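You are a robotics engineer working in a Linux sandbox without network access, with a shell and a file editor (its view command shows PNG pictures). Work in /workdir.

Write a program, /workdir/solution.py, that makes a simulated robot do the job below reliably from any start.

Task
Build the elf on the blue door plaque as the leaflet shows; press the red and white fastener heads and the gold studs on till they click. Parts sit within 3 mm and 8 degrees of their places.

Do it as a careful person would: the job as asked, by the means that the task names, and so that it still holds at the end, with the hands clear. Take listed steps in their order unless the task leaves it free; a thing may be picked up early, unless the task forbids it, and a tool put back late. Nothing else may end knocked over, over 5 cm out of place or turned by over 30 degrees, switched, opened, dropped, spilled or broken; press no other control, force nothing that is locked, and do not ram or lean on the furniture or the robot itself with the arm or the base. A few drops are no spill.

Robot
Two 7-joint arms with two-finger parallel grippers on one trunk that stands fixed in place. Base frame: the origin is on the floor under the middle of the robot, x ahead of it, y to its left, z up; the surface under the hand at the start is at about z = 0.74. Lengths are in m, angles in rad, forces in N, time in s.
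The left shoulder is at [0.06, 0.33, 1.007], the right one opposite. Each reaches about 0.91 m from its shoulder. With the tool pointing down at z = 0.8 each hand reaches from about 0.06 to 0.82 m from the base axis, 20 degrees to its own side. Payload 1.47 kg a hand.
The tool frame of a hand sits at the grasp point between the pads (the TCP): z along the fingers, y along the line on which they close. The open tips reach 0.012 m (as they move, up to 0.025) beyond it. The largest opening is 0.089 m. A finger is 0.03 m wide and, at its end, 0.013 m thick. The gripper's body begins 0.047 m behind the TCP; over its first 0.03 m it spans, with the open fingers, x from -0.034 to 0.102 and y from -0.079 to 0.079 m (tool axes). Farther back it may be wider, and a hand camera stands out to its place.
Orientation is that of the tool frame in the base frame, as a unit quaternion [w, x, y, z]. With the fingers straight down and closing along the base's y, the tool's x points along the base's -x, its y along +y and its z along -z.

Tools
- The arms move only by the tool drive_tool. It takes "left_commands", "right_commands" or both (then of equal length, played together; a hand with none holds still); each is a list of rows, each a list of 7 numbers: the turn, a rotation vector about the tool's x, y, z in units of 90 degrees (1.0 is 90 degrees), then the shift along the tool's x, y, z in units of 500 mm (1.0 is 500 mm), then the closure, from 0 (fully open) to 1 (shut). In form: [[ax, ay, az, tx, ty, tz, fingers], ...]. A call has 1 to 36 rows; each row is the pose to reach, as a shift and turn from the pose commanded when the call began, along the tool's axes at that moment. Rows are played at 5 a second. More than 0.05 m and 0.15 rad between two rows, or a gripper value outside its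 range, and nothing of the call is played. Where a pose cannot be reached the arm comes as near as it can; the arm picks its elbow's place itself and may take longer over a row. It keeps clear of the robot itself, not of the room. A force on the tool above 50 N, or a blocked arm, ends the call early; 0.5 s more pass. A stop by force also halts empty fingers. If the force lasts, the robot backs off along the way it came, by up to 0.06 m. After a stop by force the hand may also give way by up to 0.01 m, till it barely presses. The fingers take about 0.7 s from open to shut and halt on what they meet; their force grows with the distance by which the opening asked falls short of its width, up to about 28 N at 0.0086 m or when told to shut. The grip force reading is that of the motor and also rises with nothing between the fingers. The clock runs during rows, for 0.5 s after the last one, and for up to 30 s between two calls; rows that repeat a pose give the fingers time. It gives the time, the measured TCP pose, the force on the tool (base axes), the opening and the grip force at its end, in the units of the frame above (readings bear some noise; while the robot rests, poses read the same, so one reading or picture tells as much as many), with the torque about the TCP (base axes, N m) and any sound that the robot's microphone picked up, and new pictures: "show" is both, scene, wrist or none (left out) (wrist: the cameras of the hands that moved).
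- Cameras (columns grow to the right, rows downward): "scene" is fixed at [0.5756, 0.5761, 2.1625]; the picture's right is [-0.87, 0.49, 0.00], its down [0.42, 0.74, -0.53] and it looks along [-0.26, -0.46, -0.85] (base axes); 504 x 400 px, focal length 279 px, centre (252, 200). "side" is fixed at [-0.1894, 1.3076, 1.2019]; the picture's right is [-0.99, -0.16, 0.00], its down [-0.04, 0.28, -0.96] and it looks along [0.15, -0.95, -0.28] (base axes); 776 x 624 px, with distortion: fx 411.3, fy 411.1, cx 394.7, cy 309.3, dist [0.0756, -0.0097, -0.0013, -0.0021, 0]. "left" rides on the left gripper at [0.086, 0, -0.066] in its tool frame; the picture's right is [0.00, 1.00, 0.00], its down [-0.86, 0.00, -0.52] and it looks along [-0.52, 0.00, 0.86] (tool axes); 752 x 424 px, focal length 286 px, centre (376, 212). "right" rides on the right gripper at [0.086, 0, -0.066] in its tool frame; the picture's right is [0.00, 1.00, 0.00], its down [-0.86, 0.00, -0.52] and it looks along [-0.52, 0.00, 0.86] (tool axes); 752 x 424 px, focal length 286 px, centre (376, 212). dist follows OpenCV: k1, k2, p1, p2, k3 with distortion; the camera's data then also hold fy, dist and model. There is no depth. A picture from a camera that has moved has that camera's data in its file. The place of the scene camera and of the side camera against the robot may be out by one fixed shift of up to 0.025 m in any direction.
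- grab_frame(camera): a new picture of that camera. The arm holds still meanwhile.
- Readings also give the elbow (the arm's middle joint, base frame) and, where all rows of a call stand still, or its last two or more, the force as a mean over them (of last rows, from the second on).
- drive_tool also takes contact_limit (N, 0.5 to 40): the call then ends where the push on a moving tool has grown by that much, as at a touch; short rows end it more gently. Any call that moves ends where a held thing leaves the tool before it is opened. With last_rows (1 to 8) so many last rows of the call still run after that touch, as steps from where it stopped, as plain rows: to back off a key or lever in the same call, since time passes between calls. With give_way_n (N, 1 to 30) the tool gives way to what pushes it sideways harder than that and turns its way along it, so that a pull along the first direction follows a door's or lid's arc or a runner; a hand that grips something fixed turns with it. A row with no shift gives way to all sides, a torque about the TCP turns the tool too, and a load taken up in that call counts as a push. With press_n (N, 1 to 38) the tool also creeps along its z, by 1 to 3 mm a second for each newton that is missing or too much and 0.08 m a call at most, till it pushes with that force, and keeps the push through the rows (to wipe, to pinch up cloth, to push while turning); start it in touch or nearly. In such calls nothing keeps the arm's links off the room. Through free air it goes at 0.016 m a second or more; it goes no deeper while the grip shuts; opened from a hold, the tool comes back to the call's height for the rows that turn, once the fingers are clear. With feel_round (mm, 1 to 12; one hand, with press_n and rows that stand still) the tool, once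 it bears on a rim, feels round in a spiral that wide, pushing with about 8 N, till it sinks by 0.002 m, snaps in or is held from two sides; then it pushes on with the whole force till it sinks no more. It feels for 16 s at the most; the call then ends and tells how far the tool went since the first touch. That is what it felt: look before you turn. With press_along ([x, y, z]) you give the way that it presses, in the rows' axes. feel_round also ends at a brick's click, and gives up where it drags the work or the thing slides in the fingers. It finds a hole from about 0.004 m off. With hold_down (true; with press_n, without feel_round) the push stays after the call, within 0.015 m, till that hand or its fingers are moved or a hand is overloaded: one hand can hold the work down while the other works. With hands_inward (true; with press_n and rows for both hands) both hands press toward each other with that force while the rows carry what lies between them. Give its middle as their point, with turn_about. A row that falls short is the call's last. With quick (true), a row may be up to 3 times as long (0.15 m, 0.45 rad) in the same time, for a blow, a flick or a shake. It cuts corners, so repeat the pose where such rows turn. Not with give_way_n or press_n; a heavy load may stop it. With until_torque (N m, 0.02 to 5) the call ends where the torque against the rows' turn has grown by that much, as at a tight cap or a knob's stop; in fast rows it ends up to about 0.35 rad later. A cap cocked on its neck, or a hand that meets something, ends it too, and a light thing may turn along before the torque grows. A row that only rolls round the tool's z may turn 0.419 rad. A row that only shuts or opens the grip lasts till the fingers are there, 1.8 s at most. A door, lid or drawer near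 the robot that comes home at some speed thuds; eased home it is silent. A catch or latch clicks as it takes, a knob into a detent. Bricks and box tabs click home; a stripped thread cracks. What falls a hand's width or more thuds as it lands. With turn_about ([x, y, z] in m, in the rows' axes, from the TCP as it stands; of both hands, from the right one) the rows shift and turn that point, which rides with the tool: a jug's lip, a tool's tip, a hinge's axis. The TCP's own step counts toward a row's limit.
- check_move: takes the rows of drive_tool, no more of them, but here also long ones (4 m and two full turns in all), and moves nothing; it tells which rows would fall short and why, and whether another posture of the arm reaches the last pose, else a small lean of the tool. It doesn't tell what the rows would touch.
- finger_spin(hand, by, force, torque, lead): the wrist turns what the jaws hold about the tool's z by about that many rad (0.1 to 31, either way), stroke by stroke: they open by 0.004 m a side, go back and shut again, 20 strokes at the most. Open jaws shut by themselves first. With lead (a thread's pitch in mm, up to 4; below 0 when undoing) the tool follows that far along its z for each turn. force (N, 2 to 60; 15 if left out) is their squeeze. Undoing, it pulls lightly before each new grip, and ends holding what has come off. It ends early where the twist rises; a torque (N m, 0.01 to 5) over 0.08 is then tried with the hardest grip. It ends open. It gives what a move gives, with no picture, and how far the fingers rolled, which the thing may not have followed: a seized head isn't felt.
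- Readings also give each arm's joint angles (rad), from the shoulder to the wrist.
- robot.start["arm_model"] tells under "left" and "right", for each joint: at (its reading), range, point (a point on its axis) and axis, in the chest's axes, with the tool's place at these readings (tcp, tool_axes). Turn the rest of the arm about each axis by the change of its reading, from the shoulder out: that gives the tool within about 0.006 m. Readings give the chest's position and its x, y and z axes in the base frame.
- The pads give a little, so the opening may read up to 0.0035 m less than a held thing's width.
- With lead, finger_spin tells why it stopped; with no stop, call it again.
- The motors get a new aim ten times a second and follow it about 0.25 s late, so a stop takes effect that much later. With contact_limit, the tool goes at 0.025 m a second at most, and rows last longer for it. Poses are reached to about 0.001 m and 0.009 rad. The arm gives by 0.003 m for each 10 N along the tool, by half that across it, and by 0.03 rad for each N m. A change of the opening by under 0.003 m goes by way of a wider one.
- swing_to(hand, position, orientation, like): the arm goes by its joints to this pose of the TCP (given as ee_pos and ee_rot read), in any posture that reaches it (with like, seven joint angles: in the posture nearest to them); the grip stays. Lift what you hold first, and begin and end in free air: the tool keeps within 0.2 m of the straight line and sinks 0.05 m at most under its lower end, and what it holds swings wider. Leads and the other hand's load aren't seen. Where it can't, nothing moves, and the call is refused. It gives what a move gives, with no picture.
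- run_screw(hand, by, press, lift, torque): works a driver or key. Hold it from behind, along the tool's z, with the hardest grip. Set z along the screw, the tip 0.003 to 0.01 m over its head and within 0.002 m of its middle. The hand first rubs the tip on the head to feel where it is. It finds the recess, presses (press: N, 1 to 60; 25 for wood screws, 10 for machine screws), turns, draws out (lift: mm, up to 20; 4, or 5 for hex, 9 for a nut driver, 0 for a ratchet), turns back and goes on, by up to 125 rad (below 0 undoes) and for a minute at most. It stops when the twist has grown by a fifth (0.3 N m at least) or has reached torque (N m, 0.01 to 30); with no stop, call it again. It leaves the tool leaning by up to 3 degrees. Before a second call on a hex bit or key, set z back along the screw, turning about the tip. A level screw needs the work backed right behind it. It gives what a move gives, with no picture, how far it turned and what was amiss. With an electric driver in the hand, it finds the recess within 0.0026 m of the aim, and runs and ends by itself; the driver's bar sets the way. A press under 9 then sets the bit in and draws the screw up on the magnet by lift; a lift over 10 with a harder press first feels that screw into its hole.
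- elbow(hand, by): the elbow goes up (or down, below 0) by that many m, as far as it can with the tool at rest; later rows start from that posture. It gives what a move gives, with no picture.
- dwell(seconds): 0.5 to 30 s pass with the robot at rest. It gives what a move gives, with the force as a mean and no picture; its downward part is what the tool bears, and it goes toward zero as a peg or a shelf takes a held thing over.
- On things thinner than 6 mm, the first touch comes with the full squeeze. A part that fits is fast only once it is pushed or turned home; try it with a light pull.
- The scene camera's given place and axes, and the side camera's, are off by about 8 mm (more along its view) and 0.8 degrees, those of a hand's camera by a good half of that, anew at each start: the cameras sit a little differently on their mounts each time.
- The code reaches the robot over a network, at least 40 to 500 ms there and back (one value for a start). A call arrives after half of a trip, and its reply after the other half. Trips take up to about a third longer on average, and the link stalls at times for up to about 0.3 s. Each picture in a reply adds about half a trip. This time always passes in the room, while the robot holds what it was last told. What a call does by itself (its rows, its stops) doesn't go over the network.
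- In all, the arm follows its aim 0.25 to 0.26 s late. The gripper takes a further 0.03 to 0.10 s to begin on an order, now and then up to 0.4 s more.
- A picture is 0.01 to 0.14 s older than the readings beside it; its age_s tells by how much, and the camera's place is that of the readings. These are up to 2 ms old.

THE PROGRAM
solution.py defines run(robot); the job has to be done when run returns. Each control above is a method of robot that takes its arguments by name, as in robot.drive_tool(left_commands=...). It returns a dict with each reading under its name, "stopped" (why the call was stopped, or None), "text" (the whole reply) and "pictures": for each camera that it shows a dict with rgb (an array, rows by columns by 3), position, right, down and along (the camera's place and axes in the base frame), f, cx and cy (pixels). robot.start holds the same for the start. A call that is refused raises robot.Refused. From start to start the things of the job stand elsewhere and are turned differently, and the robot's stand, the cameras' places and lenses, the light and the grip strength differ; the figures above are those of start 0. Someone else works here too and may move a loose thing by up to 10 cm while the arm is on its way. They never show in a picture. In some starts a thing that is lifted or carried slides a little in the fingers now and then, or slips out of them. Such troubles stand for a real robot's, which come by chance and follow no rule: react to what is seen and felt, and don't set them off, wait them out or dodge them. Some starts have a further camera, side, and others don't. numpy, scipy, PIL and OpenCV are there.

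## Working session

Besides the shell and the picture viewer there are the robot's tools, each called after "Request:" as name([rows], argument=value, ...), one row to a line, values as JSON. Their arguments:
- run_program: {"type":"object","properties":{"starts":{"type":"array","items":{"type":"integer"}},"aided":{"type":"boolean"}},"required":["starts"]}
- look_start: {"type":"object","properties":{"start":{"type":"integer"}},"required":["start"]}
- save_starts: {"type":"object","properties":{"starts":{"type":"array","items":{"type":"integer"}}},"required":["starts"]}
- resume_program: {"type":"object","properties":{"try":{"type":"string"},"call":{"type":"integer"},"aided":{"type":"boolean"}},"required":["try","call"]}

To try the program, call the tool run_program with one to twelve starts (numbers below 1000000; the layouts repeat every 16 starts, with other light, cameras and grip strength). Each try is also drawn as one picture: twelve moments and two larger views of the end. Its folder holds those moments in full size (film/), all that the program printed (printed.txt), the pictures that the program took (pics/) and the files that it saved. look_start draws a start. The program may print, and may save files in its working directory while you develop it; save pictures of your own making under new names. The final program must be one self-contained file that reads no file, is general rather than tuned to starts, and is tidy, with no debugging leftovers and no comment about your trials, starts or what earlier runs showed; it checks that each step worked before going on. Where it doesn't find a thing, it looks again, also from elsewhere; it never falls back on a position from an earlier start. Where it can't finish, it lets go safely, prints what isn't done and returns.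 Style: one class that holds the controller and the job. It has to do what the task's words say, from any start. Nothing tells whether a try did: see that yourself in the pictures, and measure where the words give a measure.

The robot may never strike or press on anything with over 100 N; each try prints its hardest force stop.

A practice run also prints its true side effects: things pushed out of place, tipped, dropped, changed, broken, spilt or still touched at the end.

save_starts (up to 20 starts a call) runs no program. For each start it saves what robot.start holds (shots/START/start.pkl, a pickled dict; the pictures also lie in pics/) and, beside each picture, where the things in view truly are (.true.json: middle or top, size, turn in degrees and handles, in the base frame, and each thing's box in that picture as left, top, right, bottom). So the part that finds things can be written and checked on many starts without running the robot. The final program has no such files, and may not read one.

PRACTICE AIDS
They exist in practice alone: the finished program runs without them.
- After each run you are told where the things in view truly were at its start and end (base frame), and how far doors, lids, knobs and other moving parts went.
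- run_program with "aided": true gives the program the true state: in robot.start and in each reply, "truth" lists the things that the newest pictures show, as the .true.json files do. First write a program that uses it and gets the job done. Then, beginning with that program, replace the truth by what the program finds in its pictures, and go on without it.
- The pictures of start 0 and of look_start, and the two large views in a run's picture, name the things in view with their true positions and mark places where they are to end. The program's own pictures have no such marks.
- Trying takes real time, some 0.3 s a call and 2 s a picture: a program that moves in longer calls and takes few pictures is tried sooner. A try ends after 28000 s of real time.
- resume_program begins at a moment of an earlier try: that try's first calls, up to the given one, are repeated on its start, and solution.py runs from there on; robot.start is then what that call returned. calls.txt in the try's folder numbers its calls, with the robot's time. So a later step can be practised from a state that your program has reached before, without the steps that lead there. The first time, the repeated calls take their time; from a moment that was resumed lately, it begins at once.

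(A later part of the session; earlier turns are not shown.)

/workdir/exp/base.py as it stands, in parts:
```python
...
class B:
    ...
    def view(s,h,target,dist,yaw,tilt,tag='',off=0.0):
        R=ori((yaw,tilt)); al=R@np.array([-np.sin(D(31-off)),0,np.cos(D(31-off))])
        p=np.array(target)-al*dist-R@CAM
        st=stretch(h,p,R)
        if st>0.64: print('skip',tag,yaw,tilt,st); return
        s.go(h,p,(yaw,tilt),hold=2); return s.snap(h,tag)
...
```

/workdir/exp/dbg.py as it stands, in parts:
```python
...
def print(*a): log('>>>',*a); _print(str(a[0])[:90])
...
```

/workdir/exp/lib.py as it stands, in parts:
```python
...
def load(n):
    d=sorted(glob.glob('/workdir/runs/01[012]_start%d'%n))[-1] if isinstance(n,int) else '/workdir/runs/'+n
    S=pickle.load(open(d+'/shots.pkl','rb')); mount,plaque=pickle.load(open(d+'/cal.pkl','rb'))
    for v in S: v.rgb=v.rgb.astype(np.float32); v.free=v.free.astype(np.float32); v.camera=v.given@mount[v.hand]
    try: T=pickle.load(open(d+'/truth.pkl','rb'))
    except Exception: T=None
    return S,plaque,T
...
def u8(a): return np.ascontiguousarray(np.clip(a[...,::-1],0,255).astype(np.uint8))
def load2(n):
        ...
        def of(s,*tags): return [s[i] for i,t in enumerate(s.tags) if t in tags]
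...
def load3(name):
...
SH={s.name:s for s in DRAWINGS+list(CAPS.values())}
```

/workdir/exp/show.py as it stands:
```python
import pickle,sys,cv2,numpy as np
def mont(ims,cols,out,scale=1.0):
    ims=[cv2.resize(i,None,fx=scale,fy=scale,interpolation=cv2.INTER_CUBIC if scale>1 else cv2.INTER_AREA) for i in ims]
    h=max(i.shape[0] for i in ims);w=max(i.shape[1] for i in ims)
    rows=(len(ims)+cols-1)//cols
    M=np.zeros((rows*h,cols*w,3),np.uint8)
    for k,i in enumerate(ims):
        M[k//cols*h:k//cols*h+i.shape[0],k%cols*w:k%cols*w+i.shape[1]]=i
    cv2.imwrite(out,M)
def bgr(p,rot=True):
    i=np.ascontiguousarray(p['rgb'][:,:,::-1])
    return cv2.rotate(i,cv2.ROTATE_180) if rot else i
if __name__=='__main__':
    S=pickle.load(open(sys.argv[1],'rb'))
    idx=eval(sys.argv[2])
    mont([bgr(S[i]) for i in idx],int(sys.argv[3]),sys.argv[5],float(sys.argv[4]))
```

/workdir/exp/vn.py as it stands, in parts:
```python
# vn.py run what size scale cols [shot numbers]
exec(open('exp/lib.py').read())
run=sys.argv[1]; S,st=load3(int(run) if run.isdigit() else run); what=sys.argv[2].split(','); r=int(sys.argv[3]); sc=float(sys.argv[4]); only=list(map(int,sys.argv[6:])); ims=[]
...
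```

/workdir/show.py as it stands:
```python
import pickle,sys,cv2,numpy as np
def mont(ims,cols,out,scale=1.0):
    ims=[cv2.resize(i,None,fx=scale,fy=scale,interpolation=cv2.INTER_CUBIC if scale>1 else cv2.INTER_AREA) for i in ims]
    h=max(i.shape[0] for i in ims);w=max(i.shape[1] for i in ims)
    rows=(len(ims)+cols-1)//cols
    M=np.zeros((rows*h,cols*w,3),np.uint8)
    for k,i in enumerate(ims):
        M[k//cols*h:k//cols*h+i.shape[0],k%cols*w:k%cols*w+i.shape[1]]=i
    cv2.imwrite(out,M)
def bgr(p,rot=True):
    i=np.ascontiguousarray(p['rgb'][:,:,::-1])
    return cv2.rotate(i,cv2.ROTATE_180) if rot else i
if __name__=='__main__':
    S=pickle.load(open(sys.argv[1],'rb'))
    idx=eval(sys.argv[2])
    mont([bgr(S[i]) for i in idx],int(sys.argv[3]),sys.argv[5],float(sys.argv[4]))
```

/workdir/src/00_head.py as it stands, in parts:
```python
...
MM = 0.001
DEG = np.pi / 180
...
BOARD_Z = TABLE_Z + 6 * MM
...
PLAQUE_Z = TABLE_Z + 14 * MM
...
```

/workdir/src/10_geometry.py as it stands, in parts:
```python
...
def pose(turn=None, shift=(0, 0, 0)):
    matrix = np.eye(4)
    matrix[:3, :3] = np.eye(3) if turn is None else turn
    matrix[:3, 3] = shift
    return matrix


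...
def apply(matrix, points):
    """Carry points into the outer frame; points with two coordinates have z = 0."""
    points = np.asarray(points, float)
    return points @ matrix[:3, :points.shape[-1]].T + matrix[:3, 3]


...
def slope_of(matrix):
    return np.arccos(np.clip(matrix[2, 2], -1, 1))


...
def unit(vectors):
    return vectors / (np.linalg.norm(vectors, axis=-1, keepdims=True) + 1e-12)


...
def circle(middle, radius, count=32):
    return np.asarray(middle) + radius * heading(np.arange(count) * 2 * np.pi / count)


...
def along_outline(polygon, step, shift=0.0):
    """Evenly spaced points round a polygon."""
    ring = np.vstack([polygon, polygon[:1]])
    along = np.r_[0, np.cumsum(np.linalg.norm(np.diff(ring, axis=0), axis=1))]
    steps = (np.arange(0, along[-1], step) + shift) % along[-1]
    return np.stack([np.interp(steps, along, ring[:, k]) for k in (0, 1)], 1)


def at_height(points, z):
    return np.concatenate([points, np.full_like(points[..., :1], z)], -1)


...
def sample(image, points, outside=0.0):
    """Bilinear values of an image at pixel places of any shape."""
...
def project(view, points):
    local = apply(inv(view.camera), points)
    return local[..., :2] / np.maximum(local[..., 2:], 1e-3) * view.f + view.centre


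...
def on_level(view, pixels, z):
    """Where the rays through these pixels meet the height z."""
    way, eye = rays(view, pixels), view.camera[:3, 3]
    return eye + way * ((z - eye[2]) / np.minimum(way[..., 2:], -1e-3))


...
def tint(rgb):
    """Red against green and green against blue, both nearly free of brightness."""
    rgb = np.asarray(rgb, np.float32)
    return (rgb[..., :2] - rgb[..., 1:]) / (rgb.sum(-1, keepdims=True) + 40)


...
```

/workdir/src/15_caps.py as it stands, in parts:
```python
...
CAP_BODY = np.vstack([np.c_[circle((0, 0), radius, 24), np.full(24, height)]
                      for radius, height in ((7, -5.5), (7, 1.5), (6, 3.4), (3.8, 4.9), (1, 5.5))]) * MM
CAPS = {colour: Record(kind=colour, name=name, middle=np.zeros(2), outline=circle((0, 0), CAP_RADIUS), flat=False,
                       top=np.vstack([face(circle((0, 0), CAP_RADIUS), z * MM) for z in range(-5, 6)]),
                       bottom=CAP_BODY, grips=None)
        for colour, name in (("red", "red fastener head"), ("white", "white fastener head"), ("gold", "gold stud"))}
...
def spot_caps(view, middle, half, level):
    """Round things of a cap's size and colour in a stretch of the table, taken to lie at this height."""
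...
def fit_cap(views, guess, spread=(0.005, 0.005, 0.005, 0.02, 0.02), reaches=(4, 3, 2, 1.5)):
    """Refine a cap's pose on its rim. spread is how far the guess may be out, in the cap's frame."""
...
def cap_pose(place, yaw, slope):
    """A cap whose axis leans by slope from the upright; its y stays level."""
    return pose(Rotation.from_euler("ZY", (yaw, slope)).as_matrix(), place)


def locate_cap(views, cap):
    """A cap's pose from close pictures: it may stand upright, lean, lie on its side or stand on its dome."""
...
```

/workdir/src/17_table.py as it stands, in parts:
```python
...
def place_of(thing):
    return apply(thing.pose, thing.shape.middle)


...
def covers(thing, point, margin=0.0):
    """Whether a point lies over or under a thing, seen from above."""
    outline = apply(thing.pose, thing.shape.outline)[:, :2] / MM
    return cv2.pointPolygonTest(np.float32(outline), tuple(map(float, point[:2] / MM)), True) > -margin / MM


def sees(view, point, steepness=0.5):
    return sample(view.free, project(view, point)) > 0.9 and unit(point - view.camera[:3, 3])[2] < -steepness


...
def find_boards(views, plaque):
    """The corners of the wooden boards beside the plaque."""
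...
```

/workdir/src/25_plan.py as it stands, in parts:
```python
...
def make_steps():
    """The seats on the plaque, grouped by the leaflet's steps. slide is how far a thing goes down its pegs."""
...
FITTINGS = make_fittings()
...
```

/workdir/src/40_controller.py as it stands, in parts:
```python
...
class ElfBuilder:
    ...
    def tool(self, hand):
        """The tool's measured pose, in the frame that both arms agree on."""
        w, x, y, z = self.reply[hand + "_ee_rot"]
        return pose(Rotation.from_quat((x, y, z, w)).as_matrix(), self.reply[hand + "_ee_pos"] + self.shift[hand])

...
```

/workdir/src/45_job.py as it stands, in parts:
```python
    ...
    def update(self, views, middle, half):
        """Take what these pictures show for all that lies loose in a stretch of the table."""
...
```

View /workdir/v/a.png

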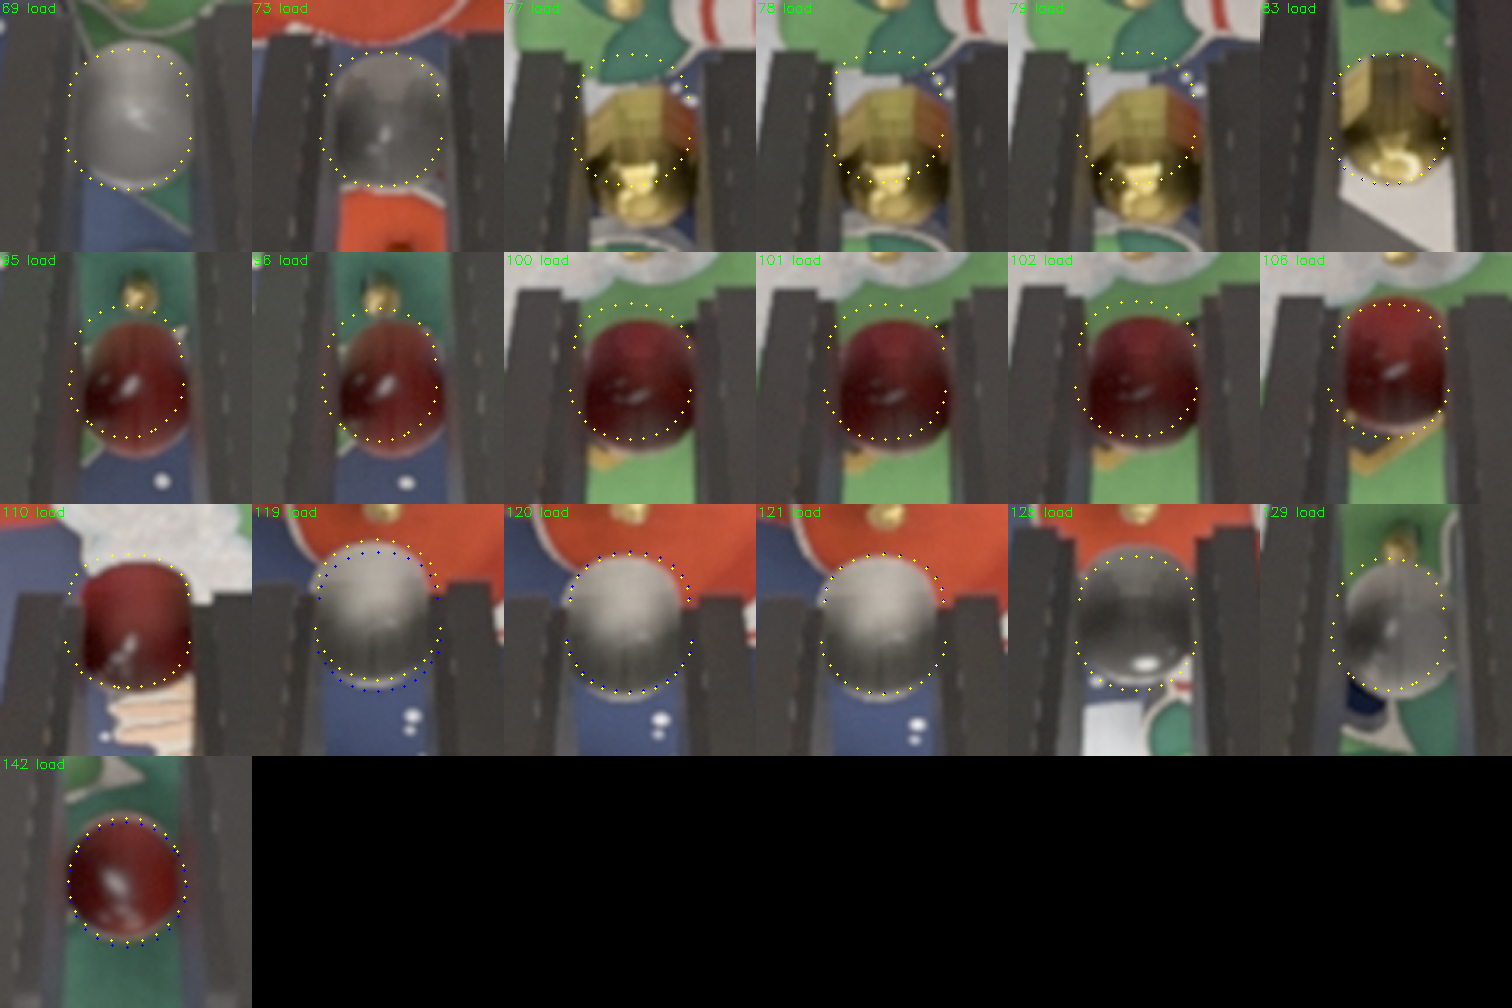

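```bash
cd /workdir && cat > exp/c20.py <<'E'
exec(open('exp/lib.py').read())
ims=[]
for run in ('014_start1','014_start4'):
  S,st=load3(run)
  for k in st.notes:
    if k['what']!='cap': continue
    vs=[S[k['n']-2],S[k['n']-1]]; th=Record(shape=SH[k['name']],pose=k['pose'])
    f=locate_cap(vs,th)
    if f.score<.3: continue
    out=[]; eye=np.mean([v.camera[:3,3] for v in vs],0); p=place_of(f); fs=[]
    for z in (745.5,751.5,760):
        q=p+(p-eye)*(z*MM-p[2])/(p-eye)[2]
        g=fit_cap(vs,cap_pose(q,0,0),(.005,.005,.0002,.002,.002)); out.append(g.score); fs.append(g)
    print(run[-1],k['n'],k['name'][:3],p*1e3,'%.2f'%f.score,np.array(out))
    g=fs[np.argmax(out)]
    if len(ims)<40:
      for v in vs:
        r=26; sc=3; u=np.int32(project(v,p)+.5); big=cv2.copyMakeBorder(u8(v.rgb**.7*5.3),200,200,200,200,0)
        im=cv2.resize(big[u[1]-r+200:u[1]+r+200,u[0]-r+200:u[0]+r+200],None,fx=sc,fy=sc,interpolation=cv2.INTER_CUBIC)
        for q in (cv2.convexHull(np.float32(project(v,apply(g.pose,CAP_BODY))))[:,0]-u+r+.5)*sc-.5: cv2.circle(im,tuple(np.int32(q+.5)),0,(255,0,0),-1)
        cv2.putText(im,'%d'%(k['n']),(1,12),0,.45,(0,255,0)); ims.append(im)
mont(ims,10,'v/a.png')
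E
./py exp/c20.py
```

```text
1 67 whi [ 408.62 -135.83  745.97] 0.49 [0.47 0.36 0.14]
1 71 whi [ 699.04 -253.15  752.85] 0.51 [0.21 0.44 0.29]
1 75 gol [ 622.87 -288.18  748.02] 0.47 [0.44 0.45 0.22]
1 81 gol [ 608.75 -375.84  744.94] 0.49 [0.49 0.32 0.2 ]
1 85 red [ 810.01 -222.41  741.91] 0.61 [0.5  0.31 0.2 ]
1 89 red [ 809.91 -222.51  741.5 ] 0.60 [0.58 0.31 0.17]
1 93 red [ 809.82 -220.98  746.04] 0.60 [0.59 0.29 0.18]
1 98 red [ 547.87 -218.78  752.38] 0.64 [0.6  0.58 0.23]
1 104 red [510.59 166.28 761.28] 0.58 [0.17 0.16 0.49]
1 108 red [ 533.82 -338.96  752.18] 0.53 [0.55 0.51 0.23]
1 112 whi [ 541.47 -298.06  756.16] 0.45 [0.35 0.36 0.31]
1 117 whi [ 542.46 -297.41  753.05] 0.58 [0.42 0.51 0.32]
1 123 whi [509.49 165.49 760.97] 0.60 [0.16 0.27 0.57]
1 127 whi [ 736.82 -178.2   753.57] 0.44 [0.16 0.46 0.28]
1 131 red [749.35 -71.79 746.66] 0.55 [0.51 0.29 0.2 ]
1 136 red [752.43 -66.24 745.24] 0.63 [0.62 0.33 0.26]
1 140 red [752.32 -66.14 745.33] 0.61 [0.61 0.33 0.24]
4 63 red [ 645.15 -462.02  745.48] 0.74 [0.75 0.32 0.18]
4 67 red [ 586.86 -466.54  745.43] 0.71 [0.7  0.26 0.17]
4 71 gol [ 556.54 -428.13  745.95] 0.64 [0.63 0.37 0.28]
4 76 gol [ 608.15 -445.27  745.35] 0.67 [0.67 0.31 0.23]
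4 80 gol [ 552.56 -124.38  746.58] 0.55 [0.5  0.39 0.23]
4 85 whi [ 512.34 -169.11  752.23] 0.61 [0.39 0.6  0.2 ]
4 89 gol [ 554.34 -124.95  746.16] 0.56 [0.54 0.43 0.23]
4 93 gol [ 554.37 -125.14  746.  ] 0.57 [0.54 0.46 0.25]
4 101 whi [ 522.29 -413.57  752.46] 0.60 [0.31 0.58 0.37]
4 105 red [ 654.14 -255.67  751.69] 0.80 [0.56 0.79 0.25]
4 109 whi [ 607.54 -192.76  753.17] 0.50 [0.37 0.38 0.33]
```

View /workdir/v/a.png

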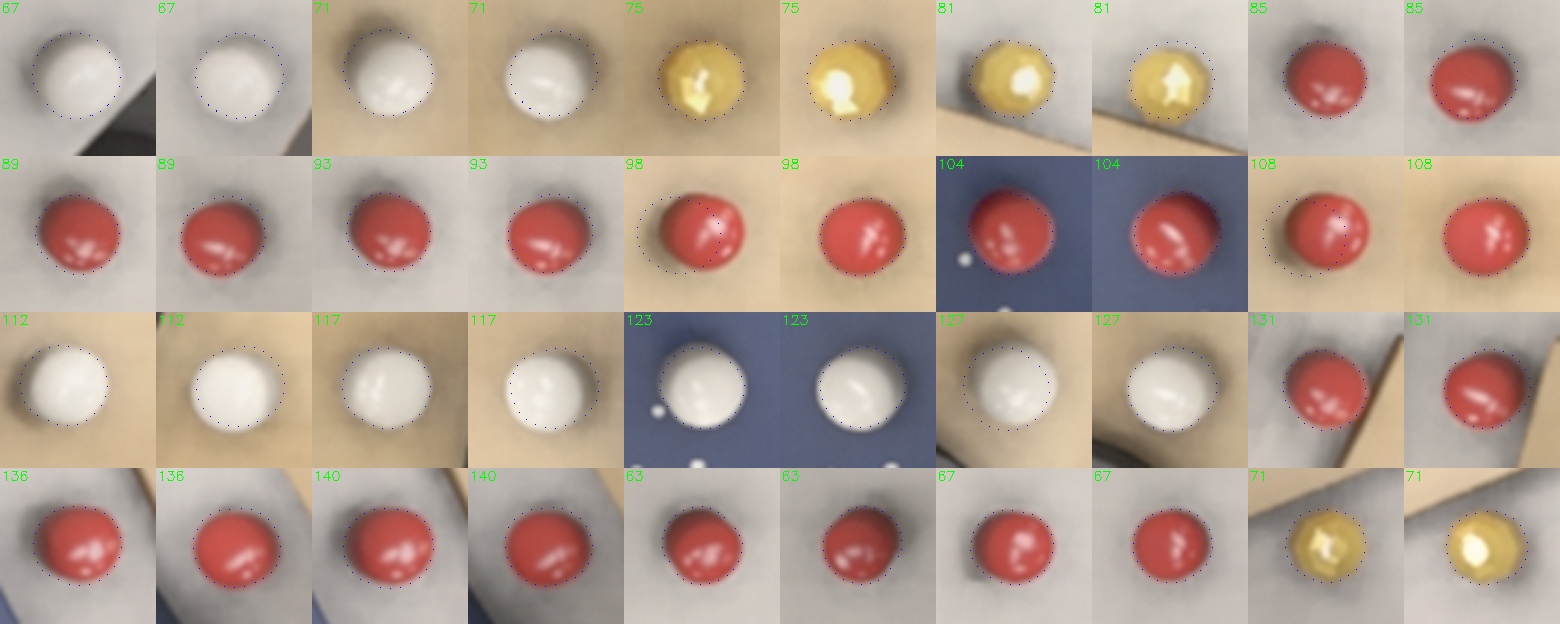

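```bash
cd /workdir && ls runs exp | tr '\n' ' '; cat > /tmp/t.py <<'E'
exec(open('exp/lib.py').read())
import collections
for d in sorted(glob.glob('runs/01[123]_*')):
    try:
        S=pickle.load(open(d+'/shots.pkl','rb')); print(d,dict(collections.Counter(str(v.tag)[:5] for v in S)))
    except Exception as e: print(d,e)
E
./py /tmp/t.py | cut -c1-150; ls -t exp | head -12
```

```text
exp: ba.pkl ba.py ba2.py ba3.py ba5.py base.py c1.py c2.py c20.py c3.py c4.py c5.py c6.py c7.py c8.py c9.py capdata.pkl common.py d1.py d2.py d3.py dbg.py e1.py e2.py e3.py e4.py e5.py e6.py e7.py export.py found16.pkl found24.pkl g1.py he.pkl ik.py l1.py lib.py m1.py m2.py p1.py pl1.py pl2.py pl3.py pl4.py plaque.npy plog.py polys.pkl pt1.py pt2.py pt3.py show.py t1.py vn.py  runs: 002_start2 003_start0 004_start1 004_start2 005_start0 006_start0 007_start0 008_start0 009_start0 010_start16 010_start17 011_start18 011_start19 011_start20 011_start21 011_start22 011_start23 011_start24 012_start25 012_start26 012_start27 012_start28 012_start29 012_start30 012_start31 013_start20 013_start34 013_start35 013_start37 013_start40 013_start43 013_start47 014_start0 014_start1 014_start4 runs/011_start18 {'cal': 10, 'leafl': 2, 'surve': 8}
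runs/011_start19 {'cal': 10, 'leafl': 2, 'surve': 8}
runs/011_start20 {'cal': 10, 'leafl': 2, 'surve': 8}
runs/011_start21 {'cal': 10, 'leafl': 2, 'surve': 8}
runs/011_start22 {'cal': 10, 'leafl': 2, 'surve': 8}
runs/011_start23 {'cal': 10, 'leafl': 2, 'surve': 8}
runs/011_start24 {'cal': 10, 'leafl': 2, 'surve': 8}
runs/012_start25 {'cal': 10, 'leafl': 2, 'surve': 8}
runs/012_start26 {'cal': 10, 'leafl': 2, 'surve': 8}
runs/012_start27 {'cal': 10, 'leafl': 2, 'surve': 8}
runs/012_start28 {'cal': 10, 'leafl': 2, 'surve': 8}
runs/012_start29 {'cal': 10, 'leafl': 2, 'surve': 8}
runs/012_start30 {'cal': 10, 'leafl': 2, 'surve': 8}
runs/012_start31 {}
runs/013_start20 {'cal': 5, 'surve': 4, 'cap': 22}
runs/013_start34 {'cal': 5, 'surve': 4, 'cap': 20}
runs/013_start35 {'cal': 5, 'surve': 4, 'cap': 22}
runs/013_start37 {'cal': 5, 'surve': 4, 'cap': 22}
runs/013_start40 {'cal': 5, 'surve': 4, 'cap': 22}
runs/013_start43 {'cal': 5, 'surve': 4, 'cap': 20}
runs/013_start47 {'cal': 5, 'surve': 4, 'cap': 20}
c20.py
vn.py
dbg.py
p1.py
lib.py
g1.py
l1.py
m2.py
m1.py
d3.py
d2.py
capdata.pkl
```

```bash
cd /workdir && cat exp/c9.py | head -40; cat exp/c7.py | head -30; ./py -c "
import pickle
exec(open('exp/lib.py').read())
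D=pickle.load(open('exp/capdata.pkl','rb')); print(type(D),len(D)); d=D[0] if isinstance(D,list) else D; print(type(d), list(vars(d).keys()) if hasattr(d,'__dict__') else [type(x) for x in d])
"
```

```text
exec(open('exp/lib.py').read())
R={**pickle.load(open('exp/found16.pkl','rb')),**pickle.load(open('exp/found24.pkl','rb'))}
# leaflet lean by photo-consistency
for n in (16,18,22):
    S,P,T=loadn(n); L=R[n][2]; V=[v for v in S if v.tag=='leaflet']; out=[]
    yy,hh=np.meshgrid(np.arange(-.15,.15,.002),np.arange(0.02,.14,.002))
    for off in np.arange(-.005,.03,.002):
      for lean in np.arange(5,40,1.)*DEG:
        X=apply(L,np.dstack([off+hh*np.tan(lean),yy,hh])); U=[project(v,X) for v in V]; ok=np.all([sample(v.free,u)>.9 for v,u in zip(V,U)],0)
        if ok.sum()>800: out.append((np.corrcoef([sample(v.rgb,u)[ok].mean(-1) for v,u in zip(V,U)])[0,1],off,lean/DEG))
    print(n,np.round(max(out),3) if out else None)
ims=[]
for kind in ('head','tunic'):
  d=[d for d in DRAWINGS if d.kind==kind][0]; k=d.knob; L=[]
  for n in (16,18,25,27,30):
    S,P,T=loadn(n); Tp=[p for nm,p in R[n][0] if nm==kind][0]; c=apply(Tp,(*k.middle,k.height/2))
    for v in S:
        if v.tag!='leaflet' and sees(v,c,0.3): s=c-v.camera[:3,3]; L.append((np.linalg.norm(s)/(1.2-abs(unit(s)@Tp[:3,2])),v,c,Tp))
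  for _,v,c,Tp in sorted(L,key=lambda x:x[0])[:6]:
    s=unit(c-v.camera[:3,3]); e1=unit(np.cross(s,Tp[:3,2])); e2=np.cross(s,e1); g=np.linspace(-.02,.02,240); X=c+g[None,:,None]*e1+g[:,None,None]*e2
    im=u8(cv2.remap(v.rgb,project(v,X).astype(np.float32),None,cv2.INTER_CUBIC))
    for z in (0,k.height):
        q=circle(k.middle,k.half[0],12) if kind=='head' else k.middle+k.half*np.array([(1,1),(1,-1),(-1,-1),(-1,1)])
        w=apply(Tp,np.c_[q,np.full(len(q),z)])-c
        for u in np.c_[w@e1,w@e2]*6000+120: cv2.circle(im,tuple(np.int32(u)),2,(255,0,0),-1)
    cv2.putText(im,'%.0f'%(np.arccos(abs(s@Tp[:3,2]))/DEG),(3,14),0,.5,(255,0,0)); ims.append(im)
mont(ims,6,'v/a.png')
exec(open('exp/lib.py').read())
ims=[]
for n in range(16,31):
    S,P,T=loadn(n); p=P['right'][:3,3]; V=[v for v in S if v.tag in('survey','cal')]
    L=find_leaflet(V,P['right']); g=ground_grid(p+[.26,0,0],(.1,.32),1.5*MM); im=u8(np.nan_to_num(mosaic(V,g,TABLE_Z)))
    for u in cells(g,apply(L,np.c_[np.zeros(13),np.linspace(-.3,.3,13)])): cv2.circle(im,tuple(np.int32(u+.5)),2,(255,0,255),-1)
    im=np.ascontiguousarray(im.transpose(1,0,2)[::-1,::-1]); cv2.putText(im,'%d %.0f'%(n,(L[0,3]-p[0])*1e3),(3,14),0,.5,(0,255,255)); ims.append(im)
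mont(ims,3,'v/a.png')
for n in (16,22):
    S,P,T=loadn(n); V=[v for v in S if v.tag=='survey']
    for t in T:
        if 'thigh' in t['name']:
            c=np.array(t['centre']); print(n,c)
            for v in V:
                if sees(v,c):
                    sp=[(round(a*1e6)) for q,a in paint_spots(v) if np.linalg.norm(q-c)<.03]; m=match_print(v,DRAWINGS[6],c,.025,PLAQUE_Z); f=fit_print([v],m.shape,m.pose); print('  ',sp,'%.2f %.2f %.2f'%(m.misfit,f.score,f.visible),'dist %.2f'%np.linalg.norm(c-v.camera[:3,3]))
print([d.area*1e6 for d in DRAWINGS])
<class 'list'> 70
<class 'tuple'> [<class 'int'>, <class 'str'>, <class 'numpy.ndarray'>, <class 'int'>, <class 'NoneType'>]
```

```bash
cd /workdir && cat > exp/c21.py <<'E'
exec(open('exp/lib.py').read())
def crop(v,p,r=70):
    u=np.int32(project(v,p)+.5); x0,y0=np.clip(u-r,0,np.array(v.rgb.shape[1::-1])-2*r)
    return Record(hand=v.hand,rgb=np.float32(v.rgb[y0:y0+2*r,x0:x0+2*r]).copy(),free=np.float32(v.free[y0:y0+2*r,x0:x0+2*r]).copy(),f=v.f,centre=v.centre-(x0,y0),camera=v.camera,tool=v.tool,opening=v.opening)
D=[]
def add(src,vs,name,P):
    th=Record(shape=SH[name],pose=P); vs=[crop(v,P[:3,3]) for v in vs]
    f=locate_cap(vs,th)
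    if f.score<.3: return
    p=place_of(f); bg=np.median([sample(v.rgb,project(v,np.c_[circle(p[:2],.013),np.full(32,p[2]-.005)])) for v in vs],(0,1)); t=tint(bg)
    lv=760 if bg.max()<110 and abs(t).max()<.07 else 759.5 if t[1]<-.05 else 751.5 if t[1]>.045 else 745.5
    D.append(dict(src=src,views=vs,name=name,guess=P,old=f.pose,level=lv,slope=round(slope_of(f.pose)/DEG)))
for run in ('014_start1','014_start4'):
  S,st=load3(run)
  for k in st.notes:
    if k['what']=='cap': add(run[-1]+':%d'%k['n'],[S[k['n']-2],S[k['n']-1]],k['name'],k['pose'])
for n in (20,34,35,37,40,43,47):
    S,st=load2('013_start%d'%n); V=S.of('cap')
    for i in range(0,len(V),2):
        vs=V[i:i+2]; 
        # the point both looked at
        mid=np.mean([v.camera[:3,3] for v in vs],0); way=vs[0].tool[:3,:3]@np.array([-np.sin(25*DEG),0,np.cos(25*DEG)]); p=mid+way*(0.749-mid[2])/way[2]
        sp=sorted(spot_caps(vs[0],p,.025,.749),key=lambda s:np.linalg.norm(s.place-p))
        if sp: add('%d:%d'%(n,i),vs,CAPS[sp[0].colour].name,pose(None,sp[0].place))
pickle.dump(D,open('exp/capset.pkl','wb')); print(len(D))
ims=[]
for i,d in enumerate(D):
    v=d['views'][0]; u=np.int32(project(v,d['old'][:3,3])+.5); r=28; big=cv2.copyMakeBorder(u8(v.rgb**.7*5.3),50,50,50,50,0)
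    im=cv2.resize(big[u[1]-r+50:u[1]+r+50,u[0]-r+50:u[0]+r+50],None,fx=2,fy=2,interpolation=cv2.INTER_CUBIC)
    cv2.putText(im,'%d %d %d'%(i,d['level']-700,d['slope']),(1,12),0,.42,(255,0,255)); ims.append(im)
mont(ims,13,'v/a.png')
E
T=500 ./py exp/c21.py
```

```text
99
```

View /workdir/v/a.png

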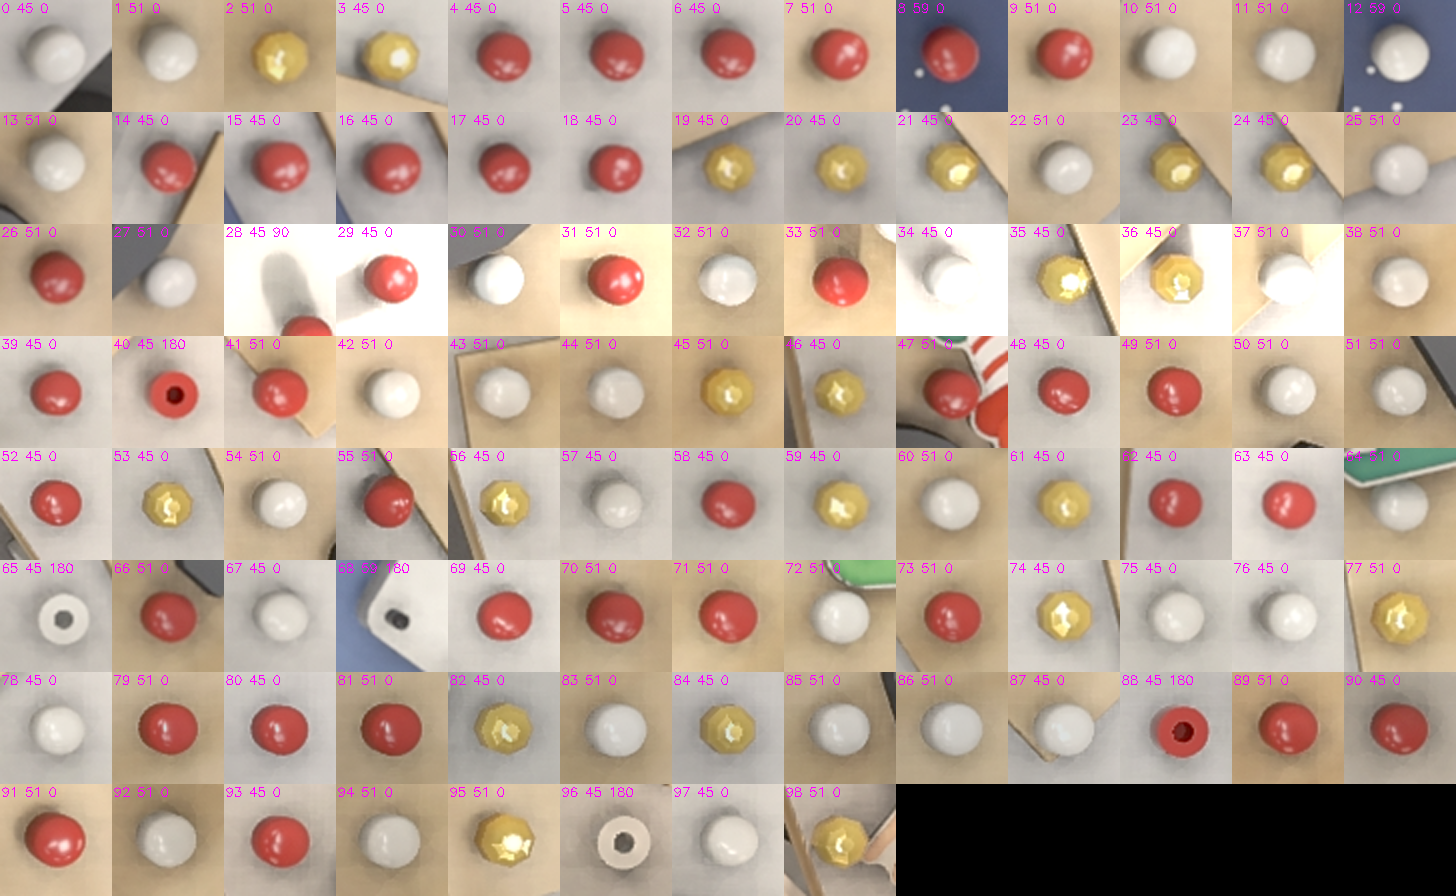

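```bash
cd /workdir && cat > exp/c22.py <<'E'
exec(open('exp/lib.py').read())
D=pickle.load(open('exp/capset.pkl','rb')); bad={28,68,25,37,41,55,87,98}
PAR=dict(a=3.,neg=.3,t0=.12)
def cap_edges(view, cap, reach):
    hull = cv2.convexHull(np.float32(project(view, apply(cap, CAP_BODY))))[:, 0].astype(float)
    step = cv2.arcLength(np.float32(hull), True) / 47.9
    behind, spots, ahead = (along_outline(hull, step, shift * step) for shift in (-0.5, 0, 0.5))
    normals = unit(ahead - behind) @ np.array([[0, -1], [1, 0]])
    normals *= np.sign(((spots - spots.mean(0)) * normals).sum())
    steps = np.arange(-reach - 1, reach + 1.1, 0.25)
    line = spots[:, None] + normals[:, None] * steps[:, None]
    profile = sum(sample(view.rgb, line + side * (ahead - behind)[:, None]) for side in (-0.35, 0, 0.35)) / 3
    inner,outer=profile[:, :-6],profile[:, 6:]
    mean=(inner+outer)/2; fall=(inner-outer)
    size=np.linalg.norm(mean,axis=-1)+30
    bright=(fall*unit(mean)).sum(-1); hue=np.linalg.norm(fall-bright[...,None]*unit(mean),axis=-1)
    slope=np.hypot(PAR['a']*hue,np.maximum(bright,-PAR['neg']*bright))/np.sqrt(size*250)
    steps = steps[3:-3]
    peak = np.argmax(slope * (1 - 0.3 * (steps / reach) ** 2), 1)
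    top = slope.max(1)
    weight = top ** 2 / (top ** 2 + PAR['t0'] ** 2) * (sample(view.free, spots) > 0.9)
    return Record(normals=normals, level=(spots * normals).sum(1) + steps[peak], offset=steps[peak], weight=weight)
def body(r=7,cyl=1.5,top=5.5):
    return np.vstack([np.c_[circle((0, 0), radius*r/7, 24), np.full(24, height if height<0 else cyl+(height-1.5)/4*(top-cyl))] for radius, height in ((7, -5.5), (7, 1.5), (6, 3.4), (3.8, 4.9), (1, 5.5))]) * MM
def test():
    E={}; 
    for i,d in enumerate(D):
        if i in bad: continue
        vs=d['views']; eye=np.mean([v.camera[:3,3] for v in vs],0); p=d['old'][:3,3]; fs=[]
        for z in (d['level']-4,d['level'],d['level']+4):
            q=p+(p-eye)*(z*MM-p[2])/(p-eye)[2]; fs.append(fit_cap(vs,cap_pose(q,0,d['slope']*DEG)))
        f=max(fs,key=lambda f:f.score); e=[cap_edges(v,f.pose,2.5) for v in vs]
        E.setdefault(d['name'][:3],[]).append((f.pose[2,3]*1e3-d['level'],f.score,np.median([x.offset for x in e]),i))
    return '  '.join('%s z %.2f sd %.2f max %.1f(%d) sc %.2f min %.2f off %.2f'%(k,np.mean(v[:,0]),np.std(v[:,0]),abs(v[:,0]).max(),v[abs(v[:,0]).argmax(),3],v[:,1].mean(),v[:,1].min(),v[:,2].mean()) for k,v in ((k,np.array(v)) for k,v in sorted(E.items())))
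if __name__=='__main__':
  for a,neg,t0 in ((1,1,.05),(3,.3,.05),(3,0,.05),(6,0,.05)):
    PAR.update(a=a,neg=neg,t0=t0); print(a,neg,test())
  PAR.update(a=3,neg=0)
  for b in ((6.7,1.5,5.5),(7,1.5,4.5),(7,0.5,5.5),(6.7,.5,4.8)):
    CAP_BODY=body(*b); print(b,test())
E
T=550 ./py exp/c22.py
```

```text
1 1 gol z 0.20 sd 1.42 max 3.9(61) sc 0.61 min 0.37 off -0.17  red z 0.29 sd 0.74 max 3.4(4) sc 0.78 min 0.55 off -0.14  whi z 0.84 sd 1.40 max 4.7(10) sc 0.57 min 0.32 off -0.18
3 0.3 gol z -0.03 sd 1.44 max 6.1(61) sc 0.66 min 0.45 off -0.34  red z -0.03 sd 0.96 max 4.6(4) sc 0.63 min 0.48 off -0.46  whi z 1.09 sd 1.21 max 4.8(10) sc 0.57 min 0.37 off -0.33
3 0 gol z -0.02 sd 1.34 max 5.7(61) sc 0.66 min 0.45 off -0.34  red z 0.09 sd 0.63 max 2.1(8) sc 0.62 min 0.47 off -0.48  whi z 1.09 sd 1.20 max 4.8(10) sc 0.56 min 0.37 off -0.35
6 0 gol z -0.07 sd 1.14 max 4.6(61) sc 0.68 min 0.47 off -0.33  red z 0.06 sd 0.60 max 1.9(8) sc 0.63 min 0.47 off -0.48  whi z 1.28 sd 1.11 max 4.7(10) sc 0.63 min 0.38 off -0.24
(6.7, 1.5, 5.5) gol z 0.60 sd 0.46 max 1.5(21) sc 0.78 min 0.46 off 0.01  red z 0.66 sd 0.76 max 3.4(4) sc 0.79 min 0.57 off -0.09  whi z 1.97 sd 0.97 max 4.9(13) sc 0.58 min 0.32 off -0.12
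(7, 1.5, 4.5) gol z -0.02 sd 1.34 max 5.7(61) sc 0.66 min 0.45 off -0.34  red z 0.09 sd 0.63 max 2.1(8) sc 0.62 min 0.47 off -0.48  whi z 1.10 sd 1.20 max 4.8(10) sc 0.56 min 0.37 off -0.35
(7, 0.5, 5.5) gol z 0.83 sd 1.05 max 3.5(61) sc 0.72 min 0.45 off -0.23  red z 0.95 sd 0.62 max 2.4(8) sc 0.69 min 0.49 off -0.31  whi z 2.00 sd 1.16 max 5.3(10) sc 0.57 min 0.37 off -0.29
(6.7, 0.5, 4.8) gol z 1.43 sd 0.53 max 3.0(61) sc 0.77 min 0.45 off 0.09  red z 1.48 sd 0.44 max 2.3(14) sc 0.78 min 0.58 off 0.04  whi z 2.84 sd 1.34 max 5.5(13) sc 0.57 min 0.31 off -0.11
```

```bash
cd /workdir && cat > exp/b1.py <<'E'
exec(open('exp/lib.py').read())
# board edge accuracy in close views
for run in ('014_start1','014_start4','014_start0'):
    S,st=load3(run); V=[S[i] for i in range(18)]; Bs=find_boards(V,st.plaque)
    for b in Bs:
        out=[]
        for k in range(4):
            p,q=b[k],b[(k+1)%4]; t=unit(q-p); n=np.array([t[1],-t[0]]); n*=np.sign(n@(p-b.mean(0))); offs=[]
            for i in range(18,min(len(S),110),1):
                if S.tags[i]!='inspect': continue
                c=S.raw[i].camera[:3,3]
                if abs((c[:2]-p)@n)>.1: continue
                v=S[i]
                for s in np.arange(.02,np.linalg.norm(q-p)-.02,.02):
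                    X=at_height(p+t*s+n*np.arange(-8,8.1,.25)[:,None]*MM,BOARD_Z)
                    if not sees(v,X[32],.75): continue
                    y=tint(sample(v.rgb,project(v,X)))[:,1]
                    if y[:8].mean()>.05 and abs(y[-8:].mean())<.03: offs.append(np.argmin((y[4:]-y[:-4]))*.25-7.5)
            out.append('%.1f±%.1f(%d)'%(np.median(offs),np.std(offs),len(offs)) if offs else '-')
        print(run,np.linalg.norm(b[1]-b[0])*1e3,np.linalg.norm(b[2]-b[1])*1e3,out)
E
./py exp/b1.py
```

```text
014_start1 285.0 325.5 ['1.2±0.8(68)', '0.0±0.7(32)', '-1.5±1.1(119)', '0.2±0.8(83)']
014_start1 286.5000000000001 324.0 ['1.8±1.0(44)', '1.0±0.7(19)', '-', '-2.8±1.2(37)']
014_start4 288.00000000000006 323.99999999999994 ['0.8±0.6(91)', '-3.0±0.5(82)', '0.0±0.2(35)', '0.8±1.2(121)']
014_start4 288.0 323.99999999999994 ['1.0±0.5(33)', '0.5±1.1(37)', '-0.5±0.2(11)', '-3.2±0.3(24)']
014_start0 286.5 324.0 ['0.8±1.4(27)', '-1.5±1.0(23)', '1.2±0.2(18)', '0.8±1.1(19)']
014_start0 288.00000000000006 323.99999999999994 ['0.0±0.9(35)', '-0.5±0.8(31)', '-', '-2.5±1.4(27)']
```

```bash
cd /workdir && cat > exp/c23.py <<'E'
exec(open('exp/lib.py').read())
# spots on seated parts
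ims=[]
for run in ('014_start1','014_start4','014_start0'):
    S,st=load3(run); seats=list(chain(*make_steps())); parts=[Record(shape=s.shape,pose=st.plaque@s.pose) for s in seats if s.shape.flat and s.name!='head']
    idx=[i for i,t in enumerate(S.tags) if t in('check','round','inspect') and i>58 and np.linalg.norm(S.raw[i].camera[:2,3]-st.plaque[:2,3])<.2]
    print(run,idx,[S.tags[i][0] for i in idx]); fit=cKDTree(apply(st.plaque,FITTINGS))
    for i in idx[:14]:
        v=S[i]
        for sp in spot_caps(v,st.plaque[:3,3],.17,PLAQUE_Z+.012):
            px=project(v,sp.place)
            if not any(covers(p,on_level(v,px,place_of(p)[2]),2*MM) for p in parts): continue
            if fit.query([on_level(v,px,PLAQUE_Z+h*MM) for h in (5,11,17)])[0].min()<6*MM: continue
            u=np.int32(px+.5); r=24; big=cv2.copyMakeBorder(u8(v.rgb**.7*5.3),50,50,50,50,0)
            im=cv2.resize(big[u[1]-r+50:u[1]+r+50,u[0]-r+50:u[0]+r+50],None,fx=2.5,fy=2.5,interpolation=cv2.INTER_CUBIC)
            cv2.putText(im,'%d %s %.2f'%(i,sp.colour[0],sp.score),(1,12),0,.42,(255,0,255)); ims.append(im)
print(len(ims)); mont(ims[:72],12,'v/a.png')
E
./py exp/c23.py
```

```text
014_start1 [63, 64, 102, 103, 121, 122, 129, 132, 136, 142, 143, 148, 149] ['c', 'c', 'i', 'i', 'i', 'i', 'i', 'r', 'r', 'c', 'c', 'c', 'c']
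014_start4 [59, 60, 78, 81, 82, 87, 89, 90, 91, 110, 111] ['c', 'c', 'i', 'r', 'r', 'i', 'r', 'r', 'i', 'r', 'r']
014_start0 [59, 60, 66] ['i', 'i', 'i']
32
```

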